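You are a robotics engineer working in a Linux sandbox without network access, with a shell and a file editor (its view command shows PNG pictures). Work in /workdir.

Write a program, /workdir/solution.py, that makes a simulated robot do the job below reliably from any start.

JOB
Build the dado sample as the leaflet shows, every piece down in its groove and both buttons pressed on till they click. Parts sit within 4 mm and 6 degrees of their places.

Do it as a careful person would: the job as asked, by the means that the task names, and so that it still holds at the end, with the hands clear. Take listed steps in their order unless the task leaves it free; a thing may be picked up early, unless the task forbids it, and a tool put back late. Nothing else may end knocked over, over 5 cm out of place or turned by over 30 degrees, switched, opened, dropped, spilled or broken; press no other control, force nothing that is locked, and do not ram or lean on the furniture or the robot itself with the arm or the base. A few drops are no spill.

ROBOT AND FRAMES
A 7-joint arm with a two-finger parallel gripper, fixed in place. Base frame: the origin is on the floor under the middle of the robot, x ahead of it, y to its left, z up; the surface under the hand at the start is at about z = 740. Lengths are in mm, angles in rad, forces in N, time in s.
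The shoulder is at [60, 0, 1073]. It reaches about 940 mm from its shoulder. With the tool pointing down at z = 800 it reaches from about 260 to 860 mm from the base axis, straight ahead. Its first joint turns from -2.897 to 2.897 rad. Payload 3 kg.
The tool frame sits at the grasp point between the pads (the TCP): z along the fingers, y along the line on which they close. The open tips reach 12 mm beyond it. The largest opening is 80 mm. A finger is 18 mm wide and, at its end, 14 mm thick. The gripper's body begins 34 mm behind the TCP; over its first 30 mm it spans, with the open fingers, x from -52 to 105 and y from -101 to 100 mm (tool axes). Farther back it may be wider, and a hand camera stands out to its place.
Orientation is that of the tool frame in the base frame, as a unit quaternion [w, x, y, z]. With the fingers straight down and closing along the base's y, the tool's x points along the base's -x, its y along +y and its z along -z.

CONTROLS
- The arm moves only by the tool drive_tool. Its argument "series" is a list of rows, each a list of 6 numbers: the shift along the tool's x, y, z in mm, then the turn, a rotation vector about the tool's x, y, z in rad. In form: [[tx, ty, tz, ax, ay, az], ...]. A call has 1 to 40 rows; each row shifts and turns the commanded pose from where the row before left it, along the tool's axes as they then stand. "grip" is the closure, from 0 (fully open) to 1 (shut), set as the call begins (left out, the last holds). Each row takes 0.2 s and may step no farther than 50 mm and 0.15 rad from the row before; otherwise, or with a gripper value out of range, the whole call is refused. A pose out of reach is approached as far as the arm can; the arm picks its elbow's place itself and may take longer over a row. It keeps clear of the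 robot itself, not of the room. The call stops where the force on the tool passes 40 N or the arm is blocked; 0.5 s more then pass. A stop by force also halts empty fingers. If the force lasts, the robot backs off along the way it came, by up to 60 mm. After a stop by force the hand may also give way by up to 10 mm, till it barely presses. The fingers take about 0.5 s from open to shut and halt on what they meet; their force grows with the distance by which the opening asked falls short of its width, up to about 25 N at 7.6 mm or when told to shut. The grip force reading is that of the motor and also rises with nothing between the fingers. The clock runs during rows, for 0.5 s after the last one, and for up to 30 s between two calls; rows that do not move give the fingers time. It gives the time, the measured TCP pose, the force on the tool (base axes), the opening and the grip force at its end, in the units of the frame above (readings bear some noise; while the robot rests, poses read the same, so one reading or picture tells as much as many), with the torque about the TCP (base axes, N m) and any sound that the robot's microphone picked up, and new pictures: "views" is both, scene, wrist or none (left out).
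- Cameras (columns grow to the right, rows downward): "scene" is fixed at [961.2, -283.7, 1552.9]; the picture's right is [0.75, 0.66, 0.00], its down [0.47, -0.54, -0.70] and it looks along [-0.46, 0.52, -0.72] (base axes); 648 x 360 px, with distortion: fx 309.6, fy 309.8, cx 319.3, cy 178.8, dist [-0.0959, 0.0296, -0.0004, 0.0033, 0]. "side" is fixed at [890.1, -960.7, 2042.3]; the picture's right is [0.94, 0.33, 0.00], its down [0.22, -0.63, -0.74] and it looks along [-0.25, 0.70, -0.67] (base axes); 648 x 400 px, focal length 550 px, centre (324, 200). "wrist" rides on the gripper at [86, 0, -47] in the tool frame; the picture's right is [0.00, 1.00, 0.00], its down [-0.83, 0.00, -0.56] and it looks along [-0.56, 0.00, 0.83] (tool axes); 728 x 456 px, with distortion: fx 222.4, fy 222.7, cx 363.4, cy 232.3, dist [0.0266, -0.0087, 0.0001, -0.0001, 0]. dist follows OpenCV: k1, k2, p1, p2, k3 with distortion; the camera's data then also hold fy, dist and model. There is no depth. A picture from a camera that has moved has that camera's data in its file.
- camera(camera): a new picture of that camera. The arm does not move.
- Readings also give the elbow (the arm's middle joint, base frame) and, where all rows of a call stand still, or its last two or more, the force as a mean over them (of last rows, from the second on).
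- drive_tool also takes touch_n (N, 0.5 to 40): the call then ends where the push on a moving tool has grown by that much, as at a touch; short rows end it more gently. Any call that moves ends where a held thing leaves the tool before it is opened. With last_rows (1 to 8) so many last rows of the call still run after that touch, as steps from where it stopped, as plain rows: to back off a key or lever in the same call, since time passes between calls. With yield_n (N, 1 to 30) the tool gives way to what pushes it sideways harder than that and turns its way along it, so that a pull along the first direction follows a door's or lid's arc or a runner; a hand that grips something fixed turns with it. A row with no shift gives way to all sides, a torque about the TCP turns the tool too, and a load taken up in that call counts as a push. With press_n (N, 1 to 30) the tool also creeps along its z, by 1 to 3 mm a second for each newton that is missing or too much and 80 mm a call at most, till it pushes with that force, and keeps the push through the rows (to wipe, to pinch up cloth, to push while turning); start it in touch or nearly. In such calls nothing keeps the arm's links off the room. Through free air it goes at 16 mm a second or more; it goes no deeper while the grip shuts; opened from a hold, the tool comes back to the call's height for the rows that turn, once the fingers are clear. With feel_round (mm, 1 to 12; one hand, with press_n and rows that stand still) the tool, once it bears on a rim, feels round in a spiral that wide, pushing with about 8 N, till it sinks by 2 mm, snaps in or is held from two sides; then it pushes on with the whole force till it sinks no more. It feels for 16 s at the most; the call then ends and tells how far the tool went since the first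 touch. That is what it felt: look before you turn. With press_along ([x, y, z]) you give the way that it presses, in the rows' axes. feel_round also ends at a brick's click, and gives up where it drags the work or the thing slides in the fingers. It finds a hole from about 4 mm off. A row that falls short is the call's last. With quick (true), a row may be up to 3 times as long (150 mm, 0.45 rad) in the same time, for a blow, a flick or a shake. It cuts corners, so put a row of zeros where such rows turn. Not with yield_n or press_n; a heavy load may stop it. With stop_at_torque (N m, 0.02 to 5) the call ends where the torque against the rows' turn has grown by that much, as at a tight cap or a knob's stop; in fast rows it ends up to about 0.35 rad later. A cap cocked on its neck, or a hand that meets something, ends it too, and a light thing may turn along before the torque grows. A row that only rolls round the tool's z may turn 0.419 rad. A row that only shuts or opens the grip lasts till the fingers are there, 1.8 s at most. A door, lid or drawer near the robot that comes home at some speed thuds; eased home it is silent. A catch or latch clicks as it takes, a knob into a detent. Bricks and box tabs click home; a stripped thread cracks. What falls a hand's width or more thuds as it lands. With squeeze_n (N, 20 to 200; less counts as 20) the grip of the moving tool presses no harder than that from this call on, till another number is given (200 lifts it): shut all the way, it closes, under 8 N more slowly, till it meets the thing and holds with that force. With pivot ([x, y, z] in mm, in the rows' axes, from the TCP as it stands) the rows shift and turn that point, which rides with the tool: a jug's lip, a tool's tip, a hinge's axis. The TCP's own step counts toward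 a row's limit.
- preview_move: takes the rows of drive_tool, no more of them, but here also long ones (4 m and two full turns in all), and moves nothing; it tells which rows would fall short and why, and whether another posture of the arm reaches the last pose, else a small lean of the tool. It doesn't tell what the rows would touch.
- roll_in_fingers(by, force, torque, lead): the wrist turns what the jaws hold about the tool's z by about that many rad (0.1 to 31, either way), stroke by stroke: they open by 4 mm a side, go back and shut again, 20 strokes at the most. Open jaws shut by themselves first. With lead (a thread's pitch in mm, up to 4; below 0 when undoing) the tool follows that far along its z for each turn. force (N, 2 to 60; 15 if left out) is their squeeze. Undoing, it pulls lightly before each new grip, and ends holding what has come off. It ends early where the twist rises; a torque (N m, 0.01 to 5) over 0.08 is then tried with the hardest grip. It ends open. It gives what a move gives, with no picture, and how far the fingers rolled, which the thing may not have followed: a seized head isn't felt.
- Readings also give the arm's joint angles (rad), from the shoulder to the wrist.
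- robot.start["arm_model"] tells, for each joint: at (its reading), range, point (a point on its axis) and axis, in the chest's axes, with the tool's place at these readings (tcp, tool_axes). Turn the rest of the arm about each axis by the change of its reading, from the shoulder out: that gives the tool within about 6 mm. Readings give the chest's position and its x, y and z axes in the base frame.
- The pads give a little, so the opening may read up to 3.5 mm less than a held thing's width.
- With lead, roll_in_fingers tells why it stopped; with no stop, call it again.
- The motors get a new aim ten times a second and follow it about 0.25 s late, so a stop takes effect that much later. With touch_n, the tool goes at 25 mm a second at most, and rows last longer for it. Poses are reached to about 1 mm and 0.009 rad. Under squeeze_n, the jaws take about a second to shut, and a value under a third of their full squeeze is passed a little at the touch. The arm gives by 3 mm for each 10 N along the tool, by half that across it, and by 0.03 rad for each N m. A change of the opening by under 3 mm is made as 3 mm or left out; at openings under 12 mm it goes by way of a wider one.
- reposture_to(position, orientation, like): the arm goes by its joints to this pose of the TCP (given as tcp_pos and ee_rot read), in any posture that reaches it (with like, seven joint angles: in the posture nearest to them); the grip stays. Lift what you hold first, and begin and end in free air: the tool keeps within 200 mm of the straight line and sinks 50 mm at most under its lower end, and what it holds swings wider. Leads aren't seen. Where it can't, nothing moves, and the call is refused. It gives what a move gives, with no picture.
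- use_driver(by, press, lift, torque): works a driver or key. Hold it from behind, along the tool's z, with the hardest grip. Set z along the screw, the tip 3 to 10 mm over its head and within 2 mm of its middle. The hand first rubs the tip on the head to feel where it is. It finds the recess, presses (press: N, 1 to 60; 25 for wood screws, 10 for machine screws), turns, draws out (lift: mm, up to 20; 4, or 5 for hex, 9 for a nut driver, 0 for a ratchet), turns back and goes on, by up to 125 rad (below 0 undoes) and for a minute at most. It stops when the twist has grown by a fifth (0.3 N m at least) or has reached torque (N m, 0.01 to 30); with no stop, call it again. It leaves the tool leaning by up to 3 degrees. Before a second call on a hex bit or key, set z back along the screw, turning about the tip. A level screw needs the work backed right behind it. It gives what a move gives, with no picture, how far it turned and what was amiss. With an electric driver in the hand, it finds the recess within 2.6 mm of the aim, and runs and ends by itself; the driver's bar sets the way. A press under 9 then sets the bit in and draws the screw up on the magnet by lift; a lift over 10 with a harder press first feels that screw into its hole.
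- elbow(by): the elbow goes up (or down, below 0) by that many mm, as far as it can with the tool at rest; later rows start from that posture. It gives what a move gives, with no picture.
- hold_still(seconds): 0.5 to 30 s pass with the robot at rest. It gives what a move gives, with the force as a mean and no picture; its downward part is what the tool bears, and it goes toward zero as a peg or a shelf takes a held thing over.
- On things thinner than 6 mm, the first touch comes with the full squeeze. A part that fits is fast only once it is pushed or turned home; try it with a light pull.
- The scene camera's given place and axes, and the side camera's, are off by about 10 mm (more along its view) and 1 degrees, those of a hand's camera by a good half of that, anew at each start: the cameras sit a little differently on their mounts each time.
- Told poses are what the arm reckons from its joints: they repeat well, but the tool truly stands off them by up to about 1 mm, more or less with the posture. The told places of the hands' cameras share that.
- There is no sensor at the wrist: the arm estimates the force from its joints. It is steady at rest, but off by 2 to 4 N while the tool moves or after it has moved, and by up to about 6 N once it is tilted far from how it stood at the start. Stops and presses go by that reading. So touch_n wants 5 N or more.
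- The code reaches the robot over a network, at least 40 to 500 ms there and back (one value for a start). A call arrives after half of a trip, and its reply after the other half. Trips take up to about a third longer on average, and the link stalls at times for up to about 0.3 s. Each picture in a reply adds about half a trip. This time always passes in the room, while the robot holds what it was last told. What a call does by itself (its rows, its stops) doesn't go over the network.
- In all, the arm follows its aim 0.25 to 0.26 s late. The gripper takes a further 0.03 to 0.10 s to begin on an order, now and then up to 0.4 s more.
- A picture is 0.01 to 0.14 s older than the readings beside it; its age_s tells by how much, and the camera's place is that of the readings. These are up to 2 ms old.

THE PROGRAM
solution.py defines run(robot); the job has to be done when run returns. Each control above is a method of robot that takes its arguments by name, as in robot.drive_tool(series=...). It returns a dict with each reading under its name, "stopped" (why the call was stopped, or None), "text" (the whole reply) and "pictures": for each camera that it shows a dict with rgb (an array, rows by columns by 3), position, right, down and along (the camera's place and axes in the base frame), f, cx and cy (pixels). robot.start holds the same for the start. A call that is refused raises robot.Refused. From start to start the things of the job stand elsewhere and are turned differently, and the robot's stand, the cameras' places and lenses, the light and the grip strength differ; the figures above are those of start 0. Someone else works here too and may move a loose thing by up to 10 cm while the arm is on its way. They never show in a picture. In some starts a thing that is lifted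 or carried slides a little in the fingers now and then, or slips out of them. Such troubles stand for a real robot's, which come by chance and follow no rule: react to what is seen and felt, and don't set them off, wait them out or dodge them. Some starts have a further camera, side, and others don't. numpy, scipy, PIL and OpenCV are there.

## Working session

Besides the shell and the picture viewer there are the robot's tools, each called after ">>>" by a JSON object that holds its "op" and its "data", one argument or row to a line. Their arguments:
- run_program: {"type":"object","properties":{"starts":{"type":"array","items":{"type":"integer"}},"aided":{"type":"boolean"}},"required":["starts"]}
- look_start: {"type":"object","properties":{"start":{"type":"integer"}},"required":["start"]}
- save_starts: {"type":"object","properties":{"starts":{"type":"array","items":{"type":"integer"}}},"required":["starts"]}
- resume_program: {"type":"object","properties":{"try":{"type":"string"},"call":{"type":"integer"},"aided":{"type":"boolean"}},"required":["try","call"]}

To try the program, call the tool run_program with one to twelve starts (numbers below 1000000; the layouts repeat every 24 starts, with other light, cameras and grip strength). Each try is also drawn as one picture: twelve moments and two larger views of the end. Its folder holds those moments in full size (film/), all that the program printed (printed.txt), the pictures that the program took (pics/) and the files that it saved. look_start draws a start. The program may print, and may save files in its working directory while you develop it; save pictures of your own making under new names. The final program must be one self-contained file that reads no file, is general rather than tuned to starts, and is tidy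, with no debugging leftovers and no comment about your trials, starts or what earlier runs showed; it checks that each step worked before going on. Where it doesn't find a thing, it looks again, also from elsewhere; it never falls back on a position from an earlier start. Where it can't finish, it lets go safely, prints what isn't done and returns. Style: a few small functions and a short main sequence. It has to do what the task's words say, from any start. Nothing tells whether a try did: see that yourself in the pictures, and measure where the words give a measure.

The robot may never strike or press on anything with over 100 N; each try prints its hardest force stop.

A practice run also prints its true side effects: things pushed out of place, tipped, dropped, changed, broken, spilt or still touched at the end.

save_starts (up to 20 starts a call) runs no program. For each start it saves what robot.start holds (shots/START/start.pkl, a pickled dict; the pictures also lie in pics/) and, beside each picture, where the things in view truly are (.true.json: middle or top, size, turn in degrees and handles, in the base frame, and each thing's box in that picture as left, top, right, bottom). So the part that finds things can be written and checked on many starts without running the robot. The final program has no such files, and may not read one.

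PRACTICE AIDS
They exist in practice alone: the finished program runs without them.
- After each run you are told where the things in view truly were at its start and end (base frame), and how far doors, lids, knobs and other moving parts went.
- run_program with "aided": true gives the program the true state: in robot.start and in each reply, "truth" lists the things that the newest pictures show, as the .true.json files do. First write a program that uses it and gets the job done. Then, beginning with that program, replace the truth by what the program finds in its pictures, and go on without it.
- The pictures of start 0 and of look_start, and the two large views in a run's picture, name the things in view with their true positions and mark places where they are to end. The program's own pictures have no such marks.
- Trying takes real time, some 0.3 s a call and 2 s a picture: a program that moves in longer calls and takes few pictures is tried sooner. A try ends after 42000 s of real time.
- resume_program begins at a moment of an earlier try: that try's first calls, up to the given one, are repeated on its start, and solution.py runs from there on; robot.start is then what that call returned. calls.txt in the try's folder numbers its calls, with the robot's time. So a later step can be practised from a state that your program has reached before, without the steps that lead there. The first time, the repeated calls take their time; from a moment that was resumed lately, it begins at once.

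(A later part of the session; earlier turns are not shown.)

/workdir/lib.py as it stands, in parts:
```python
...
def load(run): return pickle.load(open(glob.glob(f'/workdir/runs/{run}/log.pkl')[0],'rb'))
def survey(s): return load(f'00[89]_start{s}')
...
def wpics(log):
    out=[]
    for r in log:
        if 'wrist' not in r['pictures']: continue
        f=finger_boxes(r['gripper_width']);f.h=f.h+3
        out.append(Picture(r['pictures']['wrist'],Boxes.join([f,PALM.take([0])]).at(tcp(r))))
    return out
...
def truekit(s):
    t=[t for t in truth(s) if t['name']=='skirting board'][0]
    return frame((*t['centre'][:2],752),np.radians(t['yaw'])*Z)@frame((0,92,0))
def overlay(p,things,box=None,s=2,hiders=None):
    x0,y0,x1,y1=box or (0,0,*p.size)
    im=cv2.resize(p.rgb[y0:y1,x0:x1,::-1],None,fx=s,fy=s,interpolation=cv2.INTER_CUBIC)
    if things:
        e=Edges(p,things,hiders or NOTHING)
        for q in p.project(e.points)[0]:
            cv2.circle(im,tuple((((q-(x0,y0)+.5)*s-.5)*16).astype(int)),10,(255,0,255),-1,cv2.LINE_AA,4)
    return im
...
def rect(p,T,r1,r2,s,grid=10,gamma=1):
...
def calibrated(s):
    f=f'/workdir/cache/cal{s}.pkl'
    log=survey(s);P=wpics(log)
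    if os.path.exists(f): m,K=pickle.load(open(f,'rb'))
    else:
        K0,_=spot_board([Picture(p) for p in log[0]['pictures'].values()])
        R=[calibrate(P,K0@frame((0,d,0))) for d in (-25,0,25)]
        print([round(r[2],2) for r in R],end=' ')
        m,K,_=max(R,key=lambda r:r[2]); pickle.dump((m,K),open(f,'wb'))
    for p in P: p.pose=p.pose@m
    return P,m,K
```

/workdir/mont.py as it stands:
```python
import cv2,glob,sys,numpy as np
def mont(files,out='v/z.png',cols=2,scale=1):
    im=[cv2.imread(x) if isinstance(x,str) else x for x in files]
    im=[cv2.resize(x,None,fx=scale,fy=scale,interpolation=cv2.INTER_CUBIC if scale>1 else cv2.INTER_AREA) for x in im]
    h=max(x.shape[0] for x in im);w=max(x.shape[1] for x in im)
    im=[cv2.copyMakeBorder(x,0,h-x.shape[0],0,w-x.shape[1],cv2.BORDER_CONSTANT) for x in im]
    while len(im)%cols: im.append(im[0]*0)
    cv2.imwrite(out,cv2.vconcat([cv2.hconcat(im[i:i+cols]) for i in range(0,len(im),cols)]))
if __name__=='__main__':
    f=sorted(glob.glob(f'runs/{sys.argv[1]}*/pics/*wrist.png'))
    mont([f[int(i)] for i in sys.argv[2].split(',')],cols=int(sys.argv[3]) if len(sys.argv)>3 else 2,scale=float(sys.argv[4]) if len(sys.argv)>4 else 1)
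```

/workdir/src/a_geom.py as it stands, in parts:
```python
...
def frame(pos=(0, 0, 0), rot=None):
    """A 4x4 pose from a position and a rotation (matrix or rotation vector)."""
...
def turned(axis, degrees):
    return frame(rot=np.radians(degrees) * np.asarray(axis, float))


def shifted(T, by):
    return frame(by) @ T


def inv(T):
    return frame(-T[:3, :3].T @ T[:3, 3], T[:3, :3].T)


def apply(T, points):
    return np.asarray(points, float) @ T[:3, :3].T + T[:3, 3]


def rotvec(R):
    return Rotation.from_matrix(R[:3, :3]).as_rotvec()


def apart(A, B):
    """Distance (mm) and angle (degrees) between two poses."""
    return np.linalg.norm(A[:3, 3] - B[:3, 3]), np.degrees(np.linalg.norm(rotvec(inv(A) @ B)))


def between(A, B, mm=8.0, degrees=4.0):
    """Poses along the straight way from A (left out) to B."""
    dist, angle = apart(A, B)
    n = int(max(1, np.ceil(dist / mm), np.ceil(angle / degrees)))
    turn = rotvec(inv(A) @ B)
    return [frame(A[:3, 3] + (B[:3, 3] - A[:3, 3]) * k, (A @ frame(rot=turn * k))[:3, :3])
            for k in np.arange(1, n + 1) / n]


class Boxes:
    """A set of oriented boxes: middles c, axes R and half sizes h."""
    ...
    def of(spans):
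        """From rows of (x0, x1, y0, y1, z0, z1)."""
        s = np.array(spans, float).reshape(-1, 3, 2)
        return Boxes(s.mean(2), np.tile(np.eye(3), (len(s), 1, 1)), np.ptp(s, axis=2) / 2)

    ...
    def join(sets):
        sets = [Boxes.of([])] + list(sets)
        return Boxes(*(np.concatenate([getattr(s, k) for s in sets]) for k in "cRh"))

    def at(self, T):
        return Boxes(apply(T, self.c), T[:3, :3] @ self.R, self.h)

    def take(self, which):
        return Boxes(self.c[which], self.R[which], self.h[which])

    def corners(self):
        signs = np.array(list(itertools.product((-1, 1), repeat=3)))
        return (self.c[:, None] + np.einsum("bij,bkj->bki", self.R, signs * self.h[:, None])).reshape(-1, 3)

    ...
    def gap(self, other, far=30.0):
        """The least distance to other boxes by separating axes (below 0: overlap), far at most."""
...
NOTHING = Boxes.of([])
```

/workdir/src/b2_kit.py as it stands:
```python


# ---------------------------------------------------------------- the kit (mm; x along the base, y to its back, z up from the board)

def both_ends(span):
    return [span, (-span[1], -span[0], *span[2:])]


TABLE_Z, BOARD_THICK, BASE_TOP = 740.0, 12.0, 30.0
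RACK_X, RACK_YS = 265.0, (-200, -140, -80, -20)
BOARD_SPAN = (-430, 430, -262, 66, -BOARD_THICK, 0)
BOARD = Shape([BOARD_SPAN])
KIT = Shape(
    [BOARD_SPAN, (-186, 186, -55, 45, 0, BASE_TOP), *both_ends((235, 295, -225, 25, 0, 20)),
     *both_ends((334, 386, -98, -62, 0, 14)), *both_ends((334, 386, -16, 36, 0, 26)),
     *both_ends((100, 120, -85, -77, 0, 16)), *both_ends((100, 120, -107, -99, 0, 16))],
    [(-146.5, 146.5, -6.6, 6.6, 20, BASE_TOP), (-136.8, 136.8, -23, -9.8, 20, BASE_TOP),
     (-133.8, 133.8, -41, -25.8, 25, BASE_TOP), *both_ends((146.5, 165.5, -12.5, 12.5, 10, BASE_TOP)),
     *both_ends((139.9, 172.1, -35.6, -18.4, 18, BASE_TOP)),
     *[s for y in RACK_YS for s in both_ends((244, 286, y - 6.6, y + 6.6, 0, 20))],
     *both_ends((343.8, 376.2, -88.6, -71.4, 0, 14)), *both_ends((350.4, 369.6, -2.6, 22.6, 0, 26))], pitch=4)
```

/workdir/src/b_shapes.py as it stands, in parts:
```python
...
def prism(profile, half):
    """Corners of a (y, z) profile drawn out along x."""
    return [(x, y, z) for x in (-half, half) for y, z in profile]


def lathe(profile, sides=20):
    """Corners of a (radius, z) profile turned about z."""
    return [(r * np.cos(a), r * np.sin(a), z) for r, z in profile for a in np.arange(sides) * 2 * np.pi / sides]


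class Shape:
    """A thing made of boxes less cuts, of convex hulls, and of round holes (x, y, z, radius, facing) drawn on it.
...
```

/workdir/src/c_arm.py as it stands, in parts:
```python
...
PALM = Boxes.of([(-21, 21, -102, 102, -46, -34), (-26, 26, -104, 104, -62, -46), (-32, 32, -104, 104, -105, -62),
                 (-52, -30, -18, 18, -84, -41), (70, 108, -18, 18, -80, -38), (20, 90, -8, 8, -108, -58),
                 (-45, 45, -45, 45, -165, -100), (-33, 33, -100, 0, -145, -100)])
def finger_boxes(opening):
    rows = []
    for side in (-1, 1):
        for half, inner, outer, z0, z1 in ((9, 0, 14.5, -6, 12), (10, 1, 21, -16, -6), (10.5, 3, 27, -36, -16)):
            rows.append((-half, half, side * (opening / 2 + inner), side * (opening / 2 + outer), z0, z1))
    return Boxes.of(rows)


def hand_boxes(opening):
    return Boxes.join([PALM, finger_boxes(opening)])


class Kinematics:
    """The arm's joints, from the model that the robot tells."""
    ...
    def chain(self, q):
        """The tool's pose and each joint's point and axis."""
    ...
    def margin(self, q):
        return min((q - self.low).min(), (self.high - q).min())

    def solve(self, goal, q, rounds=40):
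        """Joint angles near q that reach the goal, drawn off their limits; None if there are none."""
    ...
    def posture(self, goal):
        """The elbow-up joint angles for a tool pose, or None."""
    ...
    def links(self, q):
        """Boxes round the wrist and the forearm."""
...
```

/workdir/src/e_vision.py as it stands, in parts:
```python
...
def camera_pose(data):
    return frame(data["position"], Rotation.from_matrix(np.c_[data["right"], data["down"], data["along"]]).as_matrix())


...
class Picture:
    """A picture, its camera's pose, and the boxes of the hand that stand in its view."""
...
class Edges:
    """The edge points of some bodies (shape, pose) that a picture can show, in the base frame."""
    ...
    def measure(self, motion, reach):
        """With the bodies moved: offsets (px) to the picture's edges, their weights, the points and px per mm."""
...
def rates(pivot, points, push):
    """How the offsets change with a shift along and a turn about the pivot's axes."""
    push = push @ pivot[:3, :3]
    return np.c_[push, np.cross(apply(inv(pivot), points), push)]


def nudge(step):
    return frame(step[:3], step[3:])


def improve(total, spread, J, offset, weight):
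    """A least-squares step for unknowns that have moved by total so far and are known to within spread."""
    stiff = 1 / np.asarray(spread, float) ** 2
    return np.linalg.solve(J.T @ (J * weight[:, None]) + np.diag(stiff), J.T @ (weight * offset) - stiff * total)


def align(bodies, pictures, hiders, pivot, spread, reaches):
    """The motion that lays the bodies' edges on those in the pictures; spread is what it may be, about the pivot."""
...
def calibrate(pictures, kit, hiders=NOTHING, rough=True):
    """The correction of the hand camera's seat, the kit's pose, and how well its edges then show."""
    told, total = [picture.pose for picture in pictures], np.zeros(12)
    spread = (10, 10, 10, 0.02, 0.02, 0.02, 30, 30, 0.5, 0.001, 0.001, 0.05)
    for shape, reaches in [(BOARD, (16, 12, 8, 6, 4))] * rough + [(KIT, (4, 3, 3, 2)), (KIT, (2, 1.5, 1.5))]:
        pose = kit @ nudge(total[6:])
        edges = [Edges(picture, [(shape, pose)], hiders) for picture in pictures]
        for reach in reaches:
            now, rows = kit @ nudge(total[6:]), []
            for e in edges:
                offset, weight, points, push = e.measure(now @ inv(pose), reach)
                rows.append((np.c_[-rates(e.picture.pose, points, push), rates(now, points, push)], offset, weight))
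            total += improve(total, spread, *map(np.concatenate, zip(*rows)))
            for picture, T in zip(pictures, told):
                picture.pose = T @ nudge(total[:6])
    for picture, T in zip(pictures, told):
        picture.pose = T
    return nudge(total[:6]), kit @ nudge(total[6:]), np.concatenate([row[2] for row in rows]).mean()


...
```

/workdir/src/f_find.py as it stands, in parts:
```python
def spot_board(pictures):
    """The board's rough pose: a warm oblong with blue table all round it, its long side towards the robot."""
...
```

View /workdir/v/a.png

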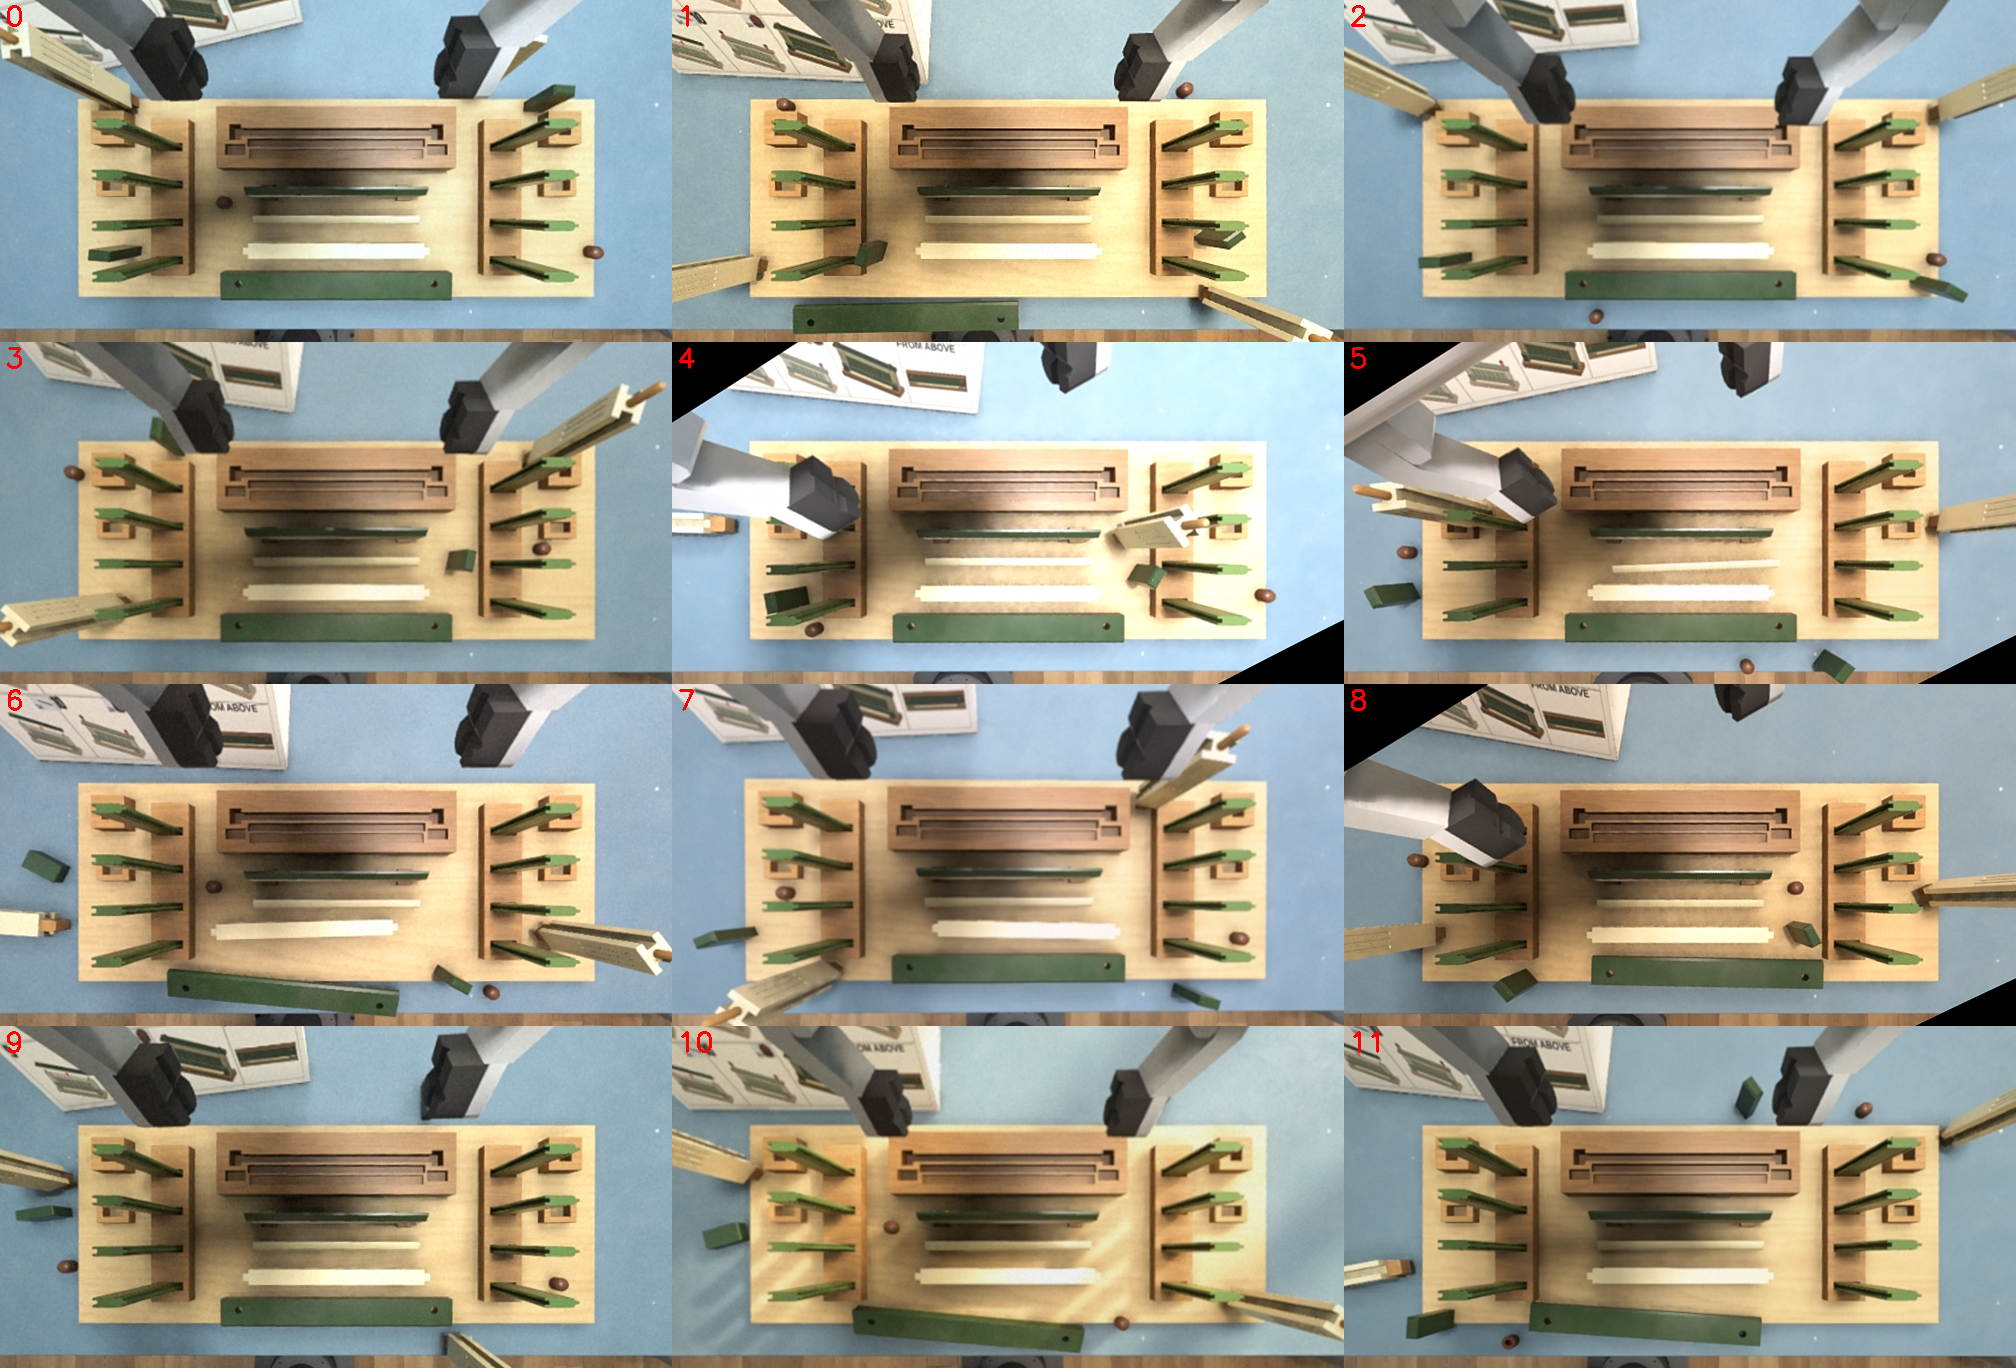

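View /workdir/v/z.png

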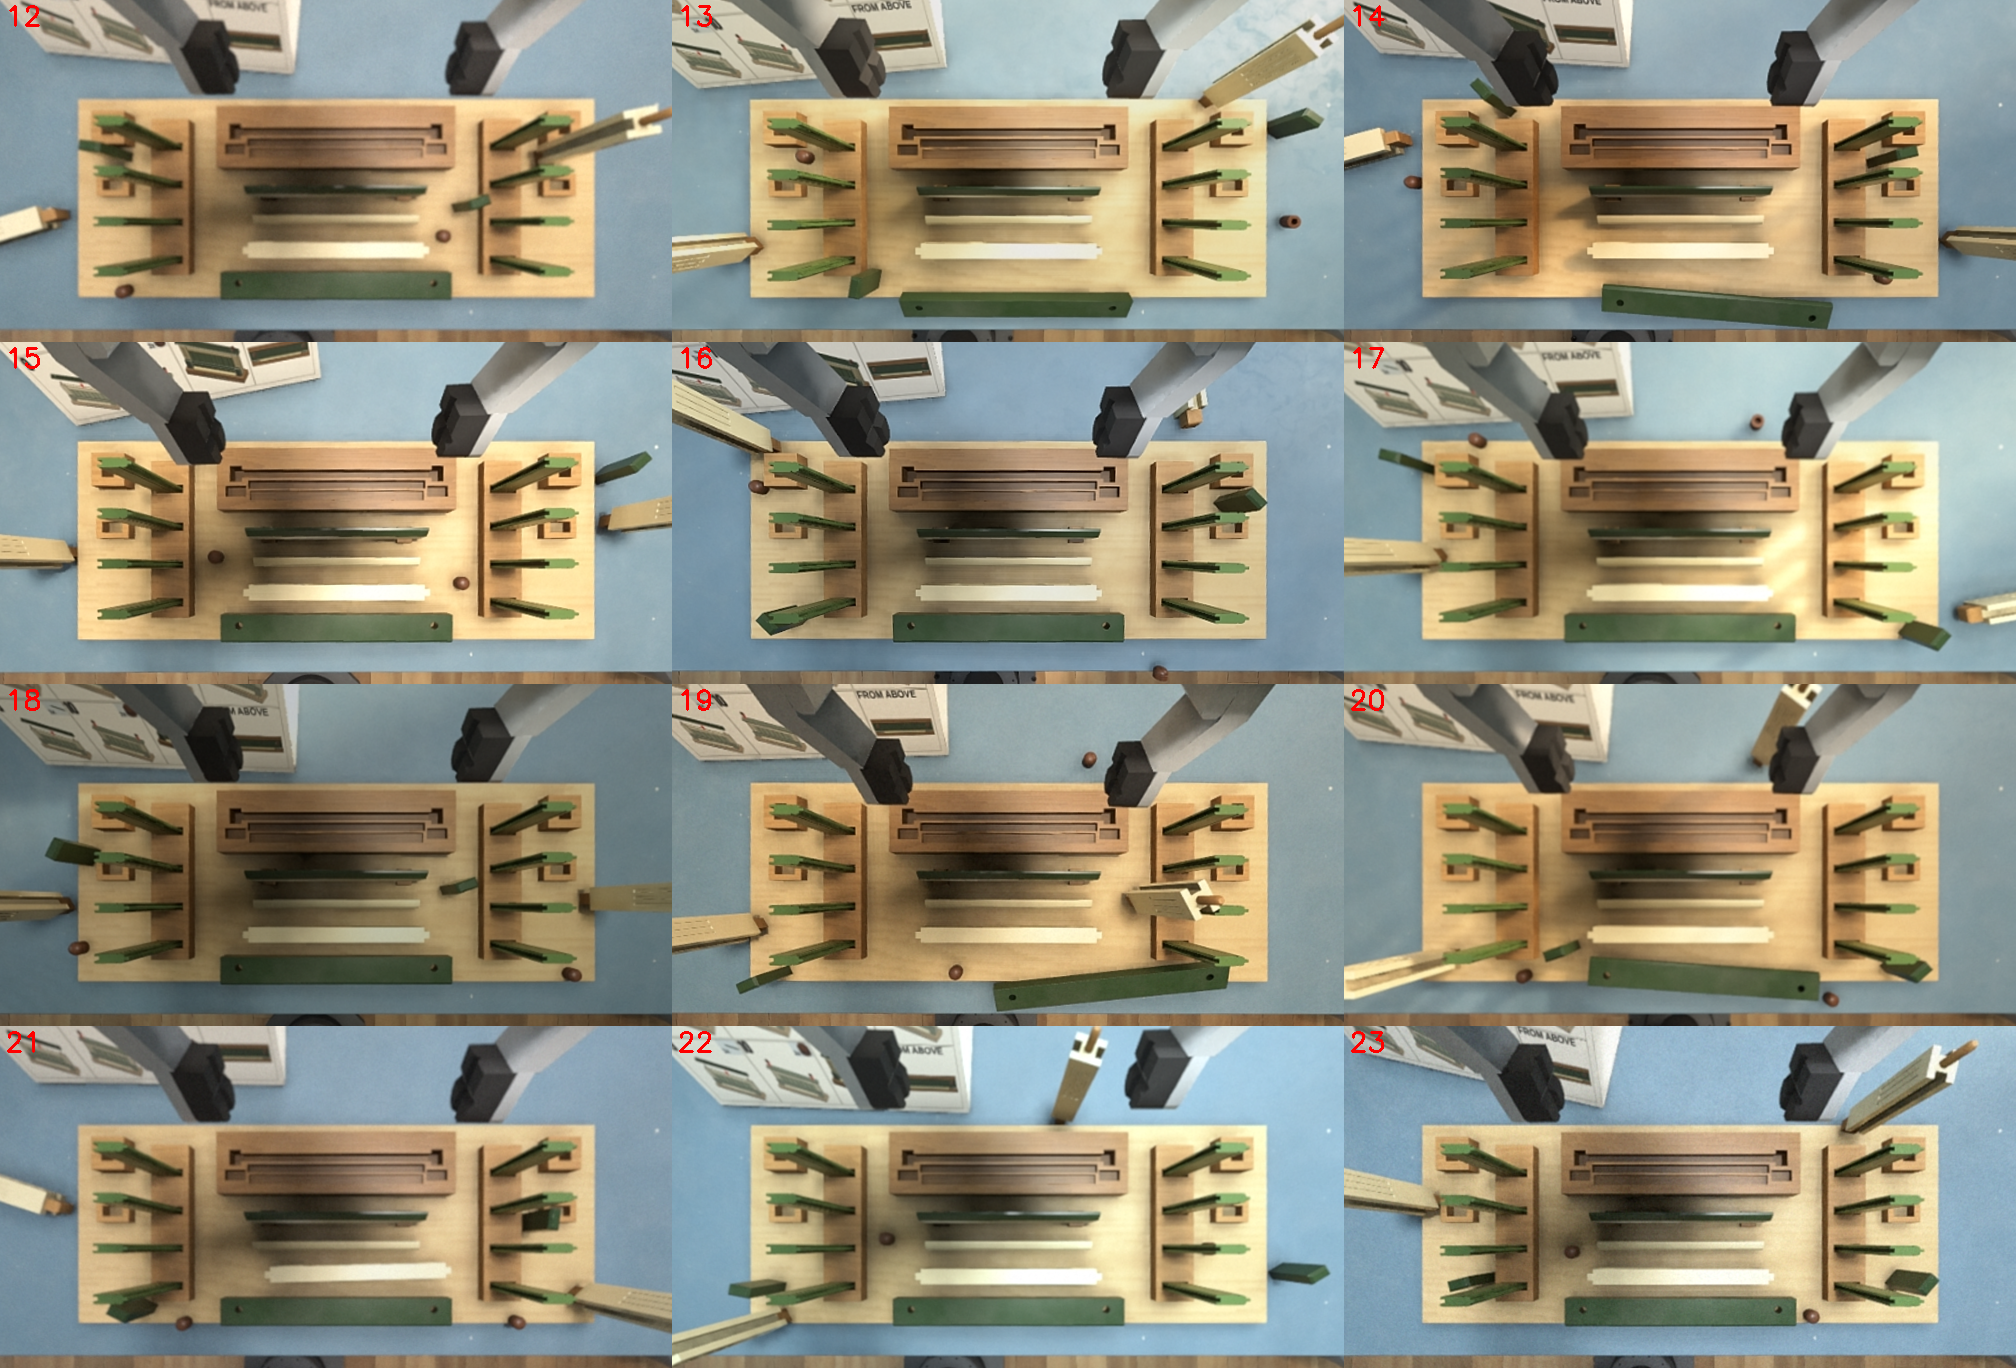

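```bash
cd /workdir && cat > t2.py <<'EOF'
from lib import *
for s in range(24):
    P=wpics(survey(s));K0,sc=spot_board(P)
    R=[calibrate(P,K0@frame((0,d,0))) for d in (-12,0,12)]
    m,K,_=max(R,key=lambda r:r[2]); pickle.dump((m,K),open(f'cache/cal{s}.pkl','wb'))
    print(s,(inv(truekit(s))@K0)[:2,3].round(),np.array([r[2] for r in R]),end=' | ' if s%3<2 else '\n')
EOF
python t2.py
```

```text
0 [-8. -7.] [0.14 0.32 0.33] | 1 [-1. -6.] [0.15 0.32 0.32] | 2 [-1. -6.] [0.2  0.29 0.3 ]
3 [-1. -6.] [0.15 0.29 0.3 ] | 4 [-2. -7.] [0.16 0.3  0.3 ] | 5 [ 5. -7.] [0.2  0.31 0.32]
6 [-1.  0.] [0.32 0.32 0.32] | 7 [-5.  0.] [0.12 0.18 0.14] | 8 [ 4. -0.] [0.17 0.32 0.34]
9 [-1. -7.] [0.16 0.33 0.33] | 10 [ 0. -7.] [0.11 0.28 0.29] | 11 [-9.  1.] [0.17 0.31 0.24]
12 [4. 0.] [0.24 0.24 0.24] | 13 [-16.  -6.] [0.15 0.28 0.18] | 14 [-9. -6.] [0.15 0.34 0.35]
15 [-1. -7.] [0.17 0.31 0.32] | 16 [-8.  1.] [0.32 0.35 0.35] | 17 [ 0. -2.] [0.25 0.29 0.29]
18 [ 6. -0.] [0.18 0.31 0.3 ] | 19 [ 6. -7.] [0.15 0.3  0.3 ] | 20 [ 0. -7.] [0.11 0.28 0.28]
21 [-2. -0.] [0.19 0.27 0.27] | 22 [4. 0.] [0.19 0.28 0.27] | 23 [6. 0.] [0.23 0.31 0.32]
```

```bash
cd /workdir && cat > t2.py <<'EOF'
from lib import *
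import copy
def cal(pictures,kit,stages):
    told, total = [picture.pose for picture in pictures], np.zeros(12)
    spread = (10, 10, 10, 0.02, 0.02, 0.02, 30, 30, 0.5, 0.001, 0.001, 0.05)
    for shape,reaches,warm in stages:
        pose = kit @ nudge(total[6:])
        keep=[p.smooth for p in pictures]
        if warm:
            for p in pictures: p.smooth=(100+100*np.tanh(12*(p.smooth[...,:1]-p.smooth[...,warm:warm+1])/(p.smooth.sum(2,keepdims=True)+60))).astype(np.float32)
        edges = [Edges(picture, [(shape, pose)]) for picture in pictures]
        for reach in reaches:
            now, rows = kit @ nudge(total[6:]), []
            for e in edges:
                offset, weight, points, push = e.measure(now @ inv(pose), reach)
                rows.append((np.c_[-rates(e.picture.pose, points, push), rates(now, points, push)], offset, weight))
            total += improve(total, spread, *map(np.concatenate, zip(*rows)))
            for picture, T in zip(pictures, told): picture.pose = T @ nudge(total[:6])
        for p,k in zip(pictures,keep): p.smooth=k
    for picture, T in zip(pictures, told): picture.pose = T
    return np.concatenate([row[2] for row in rows]).mean()
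fine=[(KIT,(4,3,3,2),0),(KIT,(2,1.5,1.5),0)]
r=(30,30,24,20,16,12,10,8,6,4)
res=[]
for s in range(24):
    P=wpics(survey(s));K0,sc=spot_board(P)
    res.append([[cal(P,K0@frame((0,d,0)),st+fine) for d in (-15,15)] for st in ([(BOARD,r,0)],[(BOARD,r,1)],[(BOARD,r,2)])])
res=np.array(res);print((res/res.max((1,2),keepdims=True)).reshape(24,-1).T.round(1))
EOF
python t2.py
```

```text
[[1.  1.  1.  1.  1.  1.  1.  1.  1.  1.  1.  1.  1.  1.  1.  1.  1.  1.  1.  1.  1.  1.  1.  1. ]
 [1.  1.  1.  1.  1.  1.  1.  0.8 1.  1.  1.  1.  1.  1.  1.  1.  1.  1.  1.  1.  1.  1.  1.  1. ]
 [0.9 0.8 1.  1.  1.  1.  1.  1.  1.  1.  0.9 1.  1.  1.  1.  1.  1.  1.  1.  1.  1.  1.  1.  1. ]
 [0.9 0.8 1.  1.  1.  1.  1.  1.  1.  1.  0.9 1.  1.  1.  1.  1.  1.  1.  1.  1.  1.  1.  1.  1. ]
 [0.9 0.9 1.  0.9 1.  0.9 1.  1.  1.  0.9 1.  1.  0.9 1.  1.  0.9 1.  1.  1.  0.9 1.  1.  1.  1. ]
 [0.9 0.9 1.  0.9 1.  0.9 1.  1.  0.9 0.9 0.9 0.9 0.9 1.  1.  0.9 1.  1.  1.  0.9 1.  1.  1.  1. ]]
```

```bash
cd /workdir && sed -i 's/(BOARD, (16, 12, 8, 6, 4))/(BOARD, (30, 30, 24, 20, 16, 12, 10, 8, 6, 4))/' src/e_vision.py && sed -i 's/K0,_=spot_board(\[Picture(p) for p in log\[0\]\[.pictures.\].values()\])/K0,_=spot_board(P)/; s/(-25,0,25)/(-15,0,15)/; /print(\[round(r\[2\]/d' lib.py && rm cache/*
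cat > t3.py <<'EOF'
from lib import *
for s in range(24): calibrated(s)
P=wpics(load('005_start0'))
m=nudge(np.array([-5.7,3.0,7.7,.002,-.004,-.008]))
for p in P:p.pose=p.pose@m
K=frame((579.43,366.65,752.05),np.radians(-45.1)*Z)
for i,p in enumerate(P): print(i,apply(inv(K),p.pose[:3,3]).round(),(K[:3,:3].T@p.pose[:3,2]).round(1),end=' | ')
EOF
python t3.py
```

```text
0 [  5. -88. 400.] [ 0. -0. -1.] | 1 [  5. -29. 215.] [ 0.  0. -1.] | 2 [-106.  -28.  139.] [ 0. -0. -1.] | 3 [  4. -29. 140.] [ 0. -0. -1.] | 4 [116. -28. 140.] [ 0. -0. -1.] | 5 [ 114. -158.  150.] [ 0.  0. -1.] | 6 [-106. -158.  149.] [ 0. -0. -1.] | 7 [-106. -209.  126.] [ 0.   0.7 -0.7] | 8 [ 115. -210.  125.] [ 0.   0.7 -0.7] | 9 [ 270. -109.  238.] [ 0.  0. -1.] | 10 [-260. -140.  238.] [ 0. -0. -1.] | 11 [-260. -282.  195.] [ 0.   0.8 -0.6] | 12 [ -19. -127.  210.] [-0.5  0.  -0.9] | 13 [ 210. -128.  159.] [-0.5 -0.  -0.9] | 14 [-202. -126.  294.] [ 0.5 -0.1 -0.9] | 15 [-205. -125.  305.] [ 0.5 -0.1 -0.9] | 16 [-204. -124.  305.] [ 0.5 -0.1 -0.9] | 17 [-208. -126.  305.] [ 0.5 -0.1 -0.9] | 
```

```bash
cd /workdir && cat > src/b3_parts.py <<'EOF'
LEAFLET = Shape([(-210, 210, 0, 297, -2, 0)], pitch=10)


class Kind:
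    """A sort of part. Its origin is the middle of its foot, z is up and its front looks to -y.

    alike: turns about its middle that leave it as it was. spots: x, y and z values of where the pads may sit.
    """

    def __init__(self, name, colour, shape, spots, alike=()):
        self.name, self.colour, self.shape, self.spots = name, colour, shape, spots
        self.alike = [np.eye(4)] + [self.about_middle(turn) for turn in alike]

    def about_middle(self, turn):
        return frame(self.shape.middle) @ turn @ frame(-self.shape.middle)


SHOE = Kind("shoe moulding", "cream", Shape(hulls=[prism([(7, 0), (-7, 0), (-7, 9), (-4, 16), (2, 19), (7, 19)], 133)]),
            ((0,), (0,), (15.5, 11)))
SKIRTING = Kind("skirting board", "green", Shape(hulls=[prism([(6, 0), (-6, 0), (-6, 40), (1, 48), (6, 48)], 136)]),
                ((0,), (0,), (36, 24)))
POST = Kind("post", "cream",
            Shape([(-18, 18, -15, 15, 20, 154), (-9, 9, -12, 12, 0, 20)], both_ends((10, 18, -7, 7, 20, 154)),
                  [lathe([(5, 154), (5, 174), (3, 178)])], pitch=2),
            ((-10, 0, 10), (-7, 0, 7), (143, 120, 95)), [turned(Z, 180)])
PLINTH = Kind("plinth block", "green",
              Shape(hulls=[prism([(8, 0), (-8, 0), (-8, 56), (8, 56)], 15.5) + prism([(8, 62), (-4, 62)], 11.5)], pitch=2),
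              ((-7, 0, 7), (-4, 0, 4), (50, 42, 31)))
BEADBOARD = Kind("beadboard", "green",
                 Shape([(-20.2, 15.2, -6, 6, 0, 122), (15.2, 20.2, -1.9, 1.9, 0, 122)], [(-20.2, -14.7, -2.6, 2.6, 0, 122)], pitch=2),
                 ((-7, -2, 4), (-5, 0, 5), (112, 100, 80, 61)), [turned(X, 180)])
TOP_RAIL = Kind("top rail", "cream",
                Shape([(-137, 137, -12, 12, 0, 28), (-145, 145, -5.5, 5.5, 10, 28)], [(-137, 137, -6.6, 6.6, 0, 6)]),
                ((0,), (0,), (16,)), [turned(Z, 180)])
CHAIR_RAIL = Kind("chair rail", "green",
                  Shape(hulls=[prism([(18, 0), (-24, 0), (-28, 5), (-28, 13), (-24, 18), (18, 18)], 185)],
                        holes=[(x, 0, z, 6, up) for x in (-156, 156) for z, up in ((18, 1), (0, -1))]),
                  ((0,), (-5,), (12,)))
BUTTON = Kind("button", "red", Shape(hulls=[lathe([(11, 0), (11, 14), (9, 18), (4, 20)])], holes=[(0, 0, 0, 5, -1)], pitch=2),
              ((0,), (0,), (12,)))
EOF
cat > src/g_arm.py <<'EOF'


def paced(poses, stride):
    """Some of the closely spaced poses, so that a move starts and ends gently, and a pause."""
    n = int(len(poses) / stride) + 1
    t = np.arange(1, n + 1) / n
    return [poses[int(k)] for k in np.ceil((3 - 2 * t) * t * t * len(poses) - 1e-9) - 1] + [poses[-1]]


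class Arm:
    """The robot with what has been learnt of it: where its camera sits and how far its readings are off."""

    def __init__(self, robot):
        self.robot, self.reply, self.joints = robot, robot.start, Kinematics(robot.start)
        self.drift, self.mount = np.eye(4), np.eye(4)
        self.aim = self.told
        self.camera = inv(self.told) @ camera_pose(robot.start["pictures"]["wrist"])

    @property
    def told(self):
        w, x, y, z = self.reply["ee_rot"]
        return frame(self.reply["tcp_pos"], Rotation.from_quat([x, y, z, w]).as_matrix())

    @property
    def pose(self):
        return self.drift @ self.told

    @property
    def opening(self):
        return self.reply["gripper_width"]

    def drive(self, aims, **options):
        """Leads the commanded pose through the aims. False if a call was stopped."""
        poses = [self.aim]
        for aim in aims:
            poses += between(poses[-1], aim, 48, 8.3)
        steps = [inv(a) @ b for a, b in zip(poses, poses[1:])]
        for k in range(0, len(steps), 40):
            rows = [[*step[:3, 3].tolist(), *rotvec(step).tolist()] for step in steps[k:k + 40]]
            self.reply = self.robot.drive_tool(series=rows, **options)
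            self.aim = poses[k + len(rows)]
            if self.reply["stopped"] or apart(self.told, self.aim)[0] > 15:
                self.aim = self.told
                return False
        return True

    def follow(self, legs, stride=7, **options):
        return self.drive([inv(self.drift) @ pose for leg in legs for pose in paced(leg, stride)], **options)

    def picture(self):
        fingers = finger_boxes(self.opening).grown(3)
        data = self.robot.camera(camera="wrist")["pictures"]["wrist"]
        picture = Picture(data, Boxes.join([fingers, PALM.take([0])]).at(self.told))
        picture.pose = picture.pose @ self.mount
        return picture

    def looking(self, target, lean, bearing, distance):
        """The tool's pose that points the camera at a target, leaning from straight down towards a bearing."""
        view = turned(Z, bearing) @ turned(Y, -lean) @ frame(rot=np.c_[Y, X, -Z])
        return frame(target) @ view @ frame((0, 0, -distance)) @ inv(self.camera)

    def legs_to(self, goal, height):
        """Up, across by the joints and down, as three lists of poses; None if the arm can't."""
        start = self.pose
        a, b = (shifted(T, (0, 0, max(0, height - T[2, 3]))) for T in (start, goal))
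        qa, qb = self.joints.solve(a, self.reply["joint angles"]), self.joints.posture(b)
        if qa is None or qb is None:
            return None
        across = [a]
        for t in np.linspace(0, 1, int(np.abs(qb - qa).max() / 0.15) + 2)[1:-1]:
            across.append(self.joints.chain(qa + t * (qb - qa))[0])
            across[-1][2, 3] = a[2, 3] + t * (b[2, 3] - a[2, 3])
        return [between(start, a), sum((between(p, q) for p, q in zip(across, across[1:] + [b])), []), between(b, goal)]

    def travel(self, goal, obstacles, load=NOTHING):
        """Goes to the goal by the lowest way that keeps the hand and its load well clear."""
        body = Boxes.join([hand_boxes(self.opening), load])
        for height in np.arange(min(self.pose[2, 3], goal[2, 3]), TABLE_Z + 500, 20):
            legs = self.legs_to(goal, height)
            if legs and all(body.at(pose).gap(obstacles) > 25 for pose in legs[1][::4] + legs[1][-1:]):
                return self.follow(legs)
        return False
EOF
python - <<'EOF'
s=open('src/a_geom.py').read()
s=s.replace("def between(A, B, mm=8.0, degrees=4.0):","def between(A, B, mm=4.0, degrees=0.7):")
s=s.replace('''    def corners(self):''','''    def grown(self, by):
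        return Boxes(self.c, self.R, self.h + by)

    def corners(self):''')
open('src/a_geom.py','w').write(s)
EOF
cat > build.sh <<'EOF'
#!/bin/bash
# usage: build.sh main.py [more.py]  -> solution.py
cd /workdir; cat src/a_geom.py src/b_shapes.py src/b2_kit.py src/b3_parts.py src/c_arm.py src/e_vision.py src/f_find.py src/g_arm.py $(ls src/h_*.py src/i_*.py src/j_*.py 2>/dev/null) "$@" > solution.py; python -m py_compile solution.py
EOF
chmod +x build.sh; rm src/d_tmp.py
cat > tmain.py <<'EOF'
import pickle
def run(robot):
    A=Arm(robot); log=[]
    K=frame((579.43,366.65,752.05),np.radians(-45.1)*Z)
    obs=[KIT.solid.at(K),Boxes.of([(-2000,2000,-2000,2000,700,740)])]
    obs+=[BEADBOARD.shape.outline.at(K@frame((x,y,0))) for x in(-265,265) for y in RACK_YS]
    obs+=[k.shape.outline.at(K@frame((0,y,0))) for k,y in((SKIRTING,-92),(SHOE,-136),(TOP_RAIL,-184),(CHAIR_RAIL,-238))]
    obs+=[k.shape.outline.at(frame(p,np.radians(a)*Z)) for k,p,a in((POST,(381,647,752),50),(POST,(792,270,740),122),(PLINTH,(209,475,752),130),(PLINTH,(845,173,752),131))]
    obs+=[Boxes.of([(-210,210,0,200,0,240)]).at(frame((502,680,740),np.radians(-30.8)*Z))]
    obs=Boxes.join(obs)
    def look(p,leans,bearings,dists):
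        for d,l,b in itertools.product(dists,leans,bearings):
            T=A.looking(apply(K,p),l,b-45,d)
            q=A.joints.posture(T)
            if q is None or A.joints.margin(q)<.15: continue
            if Boxes.join([hand_boxes(80).at(T),A.joints.links(q)]).gap(obs)<12: continue
            ok=A.travel(T,obs)
            print(len(log),p,l,b,d,ok,np.round(apart(A.told,A.aim),2),np.round(np.array(A.reply['joint angles'])-q,2),A.reply['t'])
            r=dict(A.reply);r['pictures']=robot.camera(camera='wrist')['pictures'];log.append(r)
            return
        print('none',p)
    look((0,-110,0),(0,),(90,),(380,))
    look((135,-136,10),(50,40),(180,170,190),(90,110,130,150))
    look((135,-100,35),(50,40),(180,170,190),(80,100,120,150))
    look((140,-184,10),(55,45),(180,160,140),(90,110,130,150))
    look((185,-240,10),(60,50,40),(180,160,140),(90,110,130,150))
    look((185,-240,10),(60,50,40),(90,),(90,110,130,150))
    look((-135,-136,10),(50,40),(0,10,-10),(90,110,130,150))
    look((-185,-85,10),(55,45),(90,60,120),(90,110,130,150))
    look((-185,-85,10),(10,0),(90,60,120),(90,110,130,150))
    look((415,-185,10),(70,60,50),(90,60,120),(80,100,120,150))
    look((-339,-185,55),(70,60,50),(0,20,40),(80,100,120,150))
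    look((-339,-185,55),(60,50),(90,60,120),(80,100,120,150))
    look((-339,-185,55),(10,20),(90,60,120),(80,100,120,150))
    look((218,82,150),(70,60,50),(90,60,120),(110,130,150))
    look((218,82,150),(70,60,50),(0,20,-20),(110,130,150))
    look((218,82,150),(70,60,50),(180,160,200),(110,130,150))
    look((156,-5,20),(15,),(90,),(90,110,130))
    look((156,-5,20),(20,),(0,),(90,110,130,150))
    pickle.dump(log,open('log.pkl','wb'))
EOF
./build.sh tmain.py
```

```text
(no output)
```

>>> {"op": "run_program", "data": {
  "starts": [0]
}}

```text
start 0: the program ran to its end; ended at 89 s after 28 calls; force stops 0; side effects: none; picture: runs/010_start0/film.png
truly, at the start (base frame, mm): beadboard middle [251.0, 414.0, 813.0], turned -45.0 degrees; beadboard middle [294.0, 456.0, 813.0], turned -45.0 degrees; beadboard middle [336.0, 498.0, 813.0], turned -45.0 degrees; beadboard middle [378.0, 541.0, 813.0], turned -45.0 degrees; fluted post middle [381.0, 647.0, 841.0], turned 50.0 degrees; plinth block middle [209.0, 475.0, 783.0], turned 130.0 degrees; beadboard middle [626.0, 39.0, 813.0], turned -45.0 degrees; beadboard middle [668.0, 81.0, 813.0], turned -45.0 degrees; beadboard middle [711.0, 124.0, 813.0], turned -45.0 degrees; beadboard middle [753.0, 166.0, 813.0], turned -45.0 degrees; fluted post middle [792.0, 270.0, 829.0], turned 122.0 degrees; plinth block middle [845.0, 173.0, 783.0], turned 131.0 degrees; skirting board middle [515.0, 303.0, 776.0], turned -45.0 degrees; shoe moulding middle [484.0, 271.0, 761.0], turned -45.0 degrees; grooved top rail middle [450.0, 237.0, 766.0], turned -45.0 degrees; chair rail middle [408.0, 196.0, 761.0], turned -45.0 degrees
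truly, at the end (base frame, mm): beadboard middle [251.0, 414.0, 813.0], turned -45.0 degrees; beadboard middle [294.0, 456.0, 813.0], turned -45.0 degrees; beadboard middle [336.0, 498.0, 813.0], turned -45.0 degrees; beadboard middle [378.0, 541.0, 813.0], turned -45.0 degrees; fluted post middle [381.0, 647.0, 841.0], turned 50.0 degrees; plinth block middle [209.0, 475.0, 783.0], turned 130.0 degrees; beadboard middle [626.0, 39.0, 813.0], turned -45.0 degrees; beadboard middle [668.0, 81.0, 813.0], turned -45.0 degrees; beadboard middle [711.0, 124.0, 813.0], turned -45.0 degrees; beadboard middle [753.0, 166.0, 813.0], turned -45.0 degrees; fluted post middle [792.0, 270.0, 829.0], turned 122.0 degrees; plinth block middle [845.0, 173.0, 783.0], turned 131.0 degrees; skirting board middle [515.0, 303.0, 776.0], turned -45.0 degrees; shoe moulding middle [484.0, 271.0, 761.0], turned -45.0 degrees; grooved top rail middle [450.0, 237.0, 766.0], turned -45.0 degrees; chair rail middle [408.0, 196.0, 761.0], turned -45.0 degrees
0 (0, -110, 0) 0 90 380 True [0.57 0.12] [ 0.11  0.   -0.14  0.    0.05 -0.   -0.04] 4.2
none (135, -136, 10)
1 (135, -100, 35) 50 180 80 True [0.45 0.28] [-0.01  0.    0.01  0.   -0.01 -0.01  0.01] 11.0
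2 (140, -184, 10) 45 140 110 True [0.47 0.14] [ 0.06  0.   -0.06 -0.    0.05  0.01 -0.03] 15.7
3 (185, -240, 10) 50 180 110 True [0.34 0.25] [ 0.12  0.   -0.11 -0.    0.07  0.01 -0.05] 20.7
4 (185, -240, 10) 60 90 110 True [0.61 0.21] [ 0.72 -0.12 -0.73 -0.03  0.28  0.26 -0.12] 28.1
none (-135, -136, 10)
none (-185, -85, 10)
5 (-185, -85, 10) 0 60 150 True [0.79 0.18] [ 0.01  0.   -0.01 -0.    0.01 -0.   -0.01] 35.6
6 (415, -185, 10) 70 90 80 True [0.57 0.27] [ 0.22 -0.02 -0.25 -0.03  0.24  0.12 -0.12] 44.4
7 (-339, -185, 55) 50 40 150 True [1.15 0.08] [-0.16  0.    0.16 -0.   -0.05  0.01  0.03] 55.0
8 (-339, -185, 55) 50 60 150 True [1.27 0.2 ] [-0.09  0.    0.09 -0.   -0.03  0.    0.02] 58.4
9 (-339, -185, 55) 10 120 150 True [0.83 0.17] [-0.15  0.01  0.17 -0.01 -0.08  0.01  0.05] 64.0
10 (218, 82, 150) 70 90 110 True [1.22 0.2 ] [ 0.06 -0.01 -0.07 -0.01  0.09  0.02 -0.06] 71.5
11 (218, 82, 150) 70 0 110 True [0.63 0.17] [ 0.5   0.19 -0.74  0.03  0.73 -0.11 -0.34] 78.0
12 (218, 82, 150) 70 160 110 True [0.4  0.22] [-0.05  0.    0.13  0.01 -0.11 -0.02  0.03] 88.5
none (156, -5, 20)
none (156, -5, 20)
```

```bash
cd /workdir && cat > t3.py <<'EOF'
from lib import *
P=wpics(load('010_start0'))
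m=nudge(np.array([-5.7,3.0,7.7,.002,-.004,-.008]))
for p in P:p.pose=p.pose@m
K=frame((579.43,366.65,752.05),np.radians(-45.1)*Z)
for p in P: p.pose=inv(align([(KIT,K)],[p],NOTHING,p.pose,(1,1,1,.003,.003,.003),(3,2,1.5,1.5)))@p.pose
yz=lambda x,y:K@frame((x,y,0),np.c_[Y,Z,X])
if __name__=='__main__':
  mont([rect(P[1],yz(136,-92),(-15,15),(20,55),10,5,.7),rect(P[1],yz(133,-136),(-15,15),(-5,30),10,5),rect(P[2],yz(133,-136),(-15,15),(-5,30),10,5),rect(P[2],yz(137,-184),(-15,15),(-3,32),10,5),rect(P[2],yz(145,-184),(-15,15),(-3,32),10,5)],'v/a.png',5)
  mont([rect(P[3],yz(185,-238.5),(-35,25),(-5,25),8,5,.7),rect(P[2],yz(185,-238.5),(-35,25),(-5,25),8,5,.7),overlay(P[4],[],(300,190,420,250),4)],'v/b.png',3)
  mont([overlay(P[6],[],(313,182,413,282),5),overlay(P[7],[],(313,182,413,282),5),overlay(P[9],[],(313,182,413,282),5),overlay(P[10],[],(263,132,463,332),2.5),overlay(P[11],[],(263,132,463,332),2.5),overlay(P[12],[],(263,132,463,332),2.5)],'v/c.png',3)
  mont(['v/a.png'],'v/a.png',1);a=[cv2.imread(f'v/{k}.png') for k in 'abc'];cv2.imwrite('v/z.png',cv2.vconcat([cv2.copyMakeBorder(x,0,0,0,1500-x.shape[1],0) for x in a]))
EOF
python t3.py
```

```text
(no output)
```

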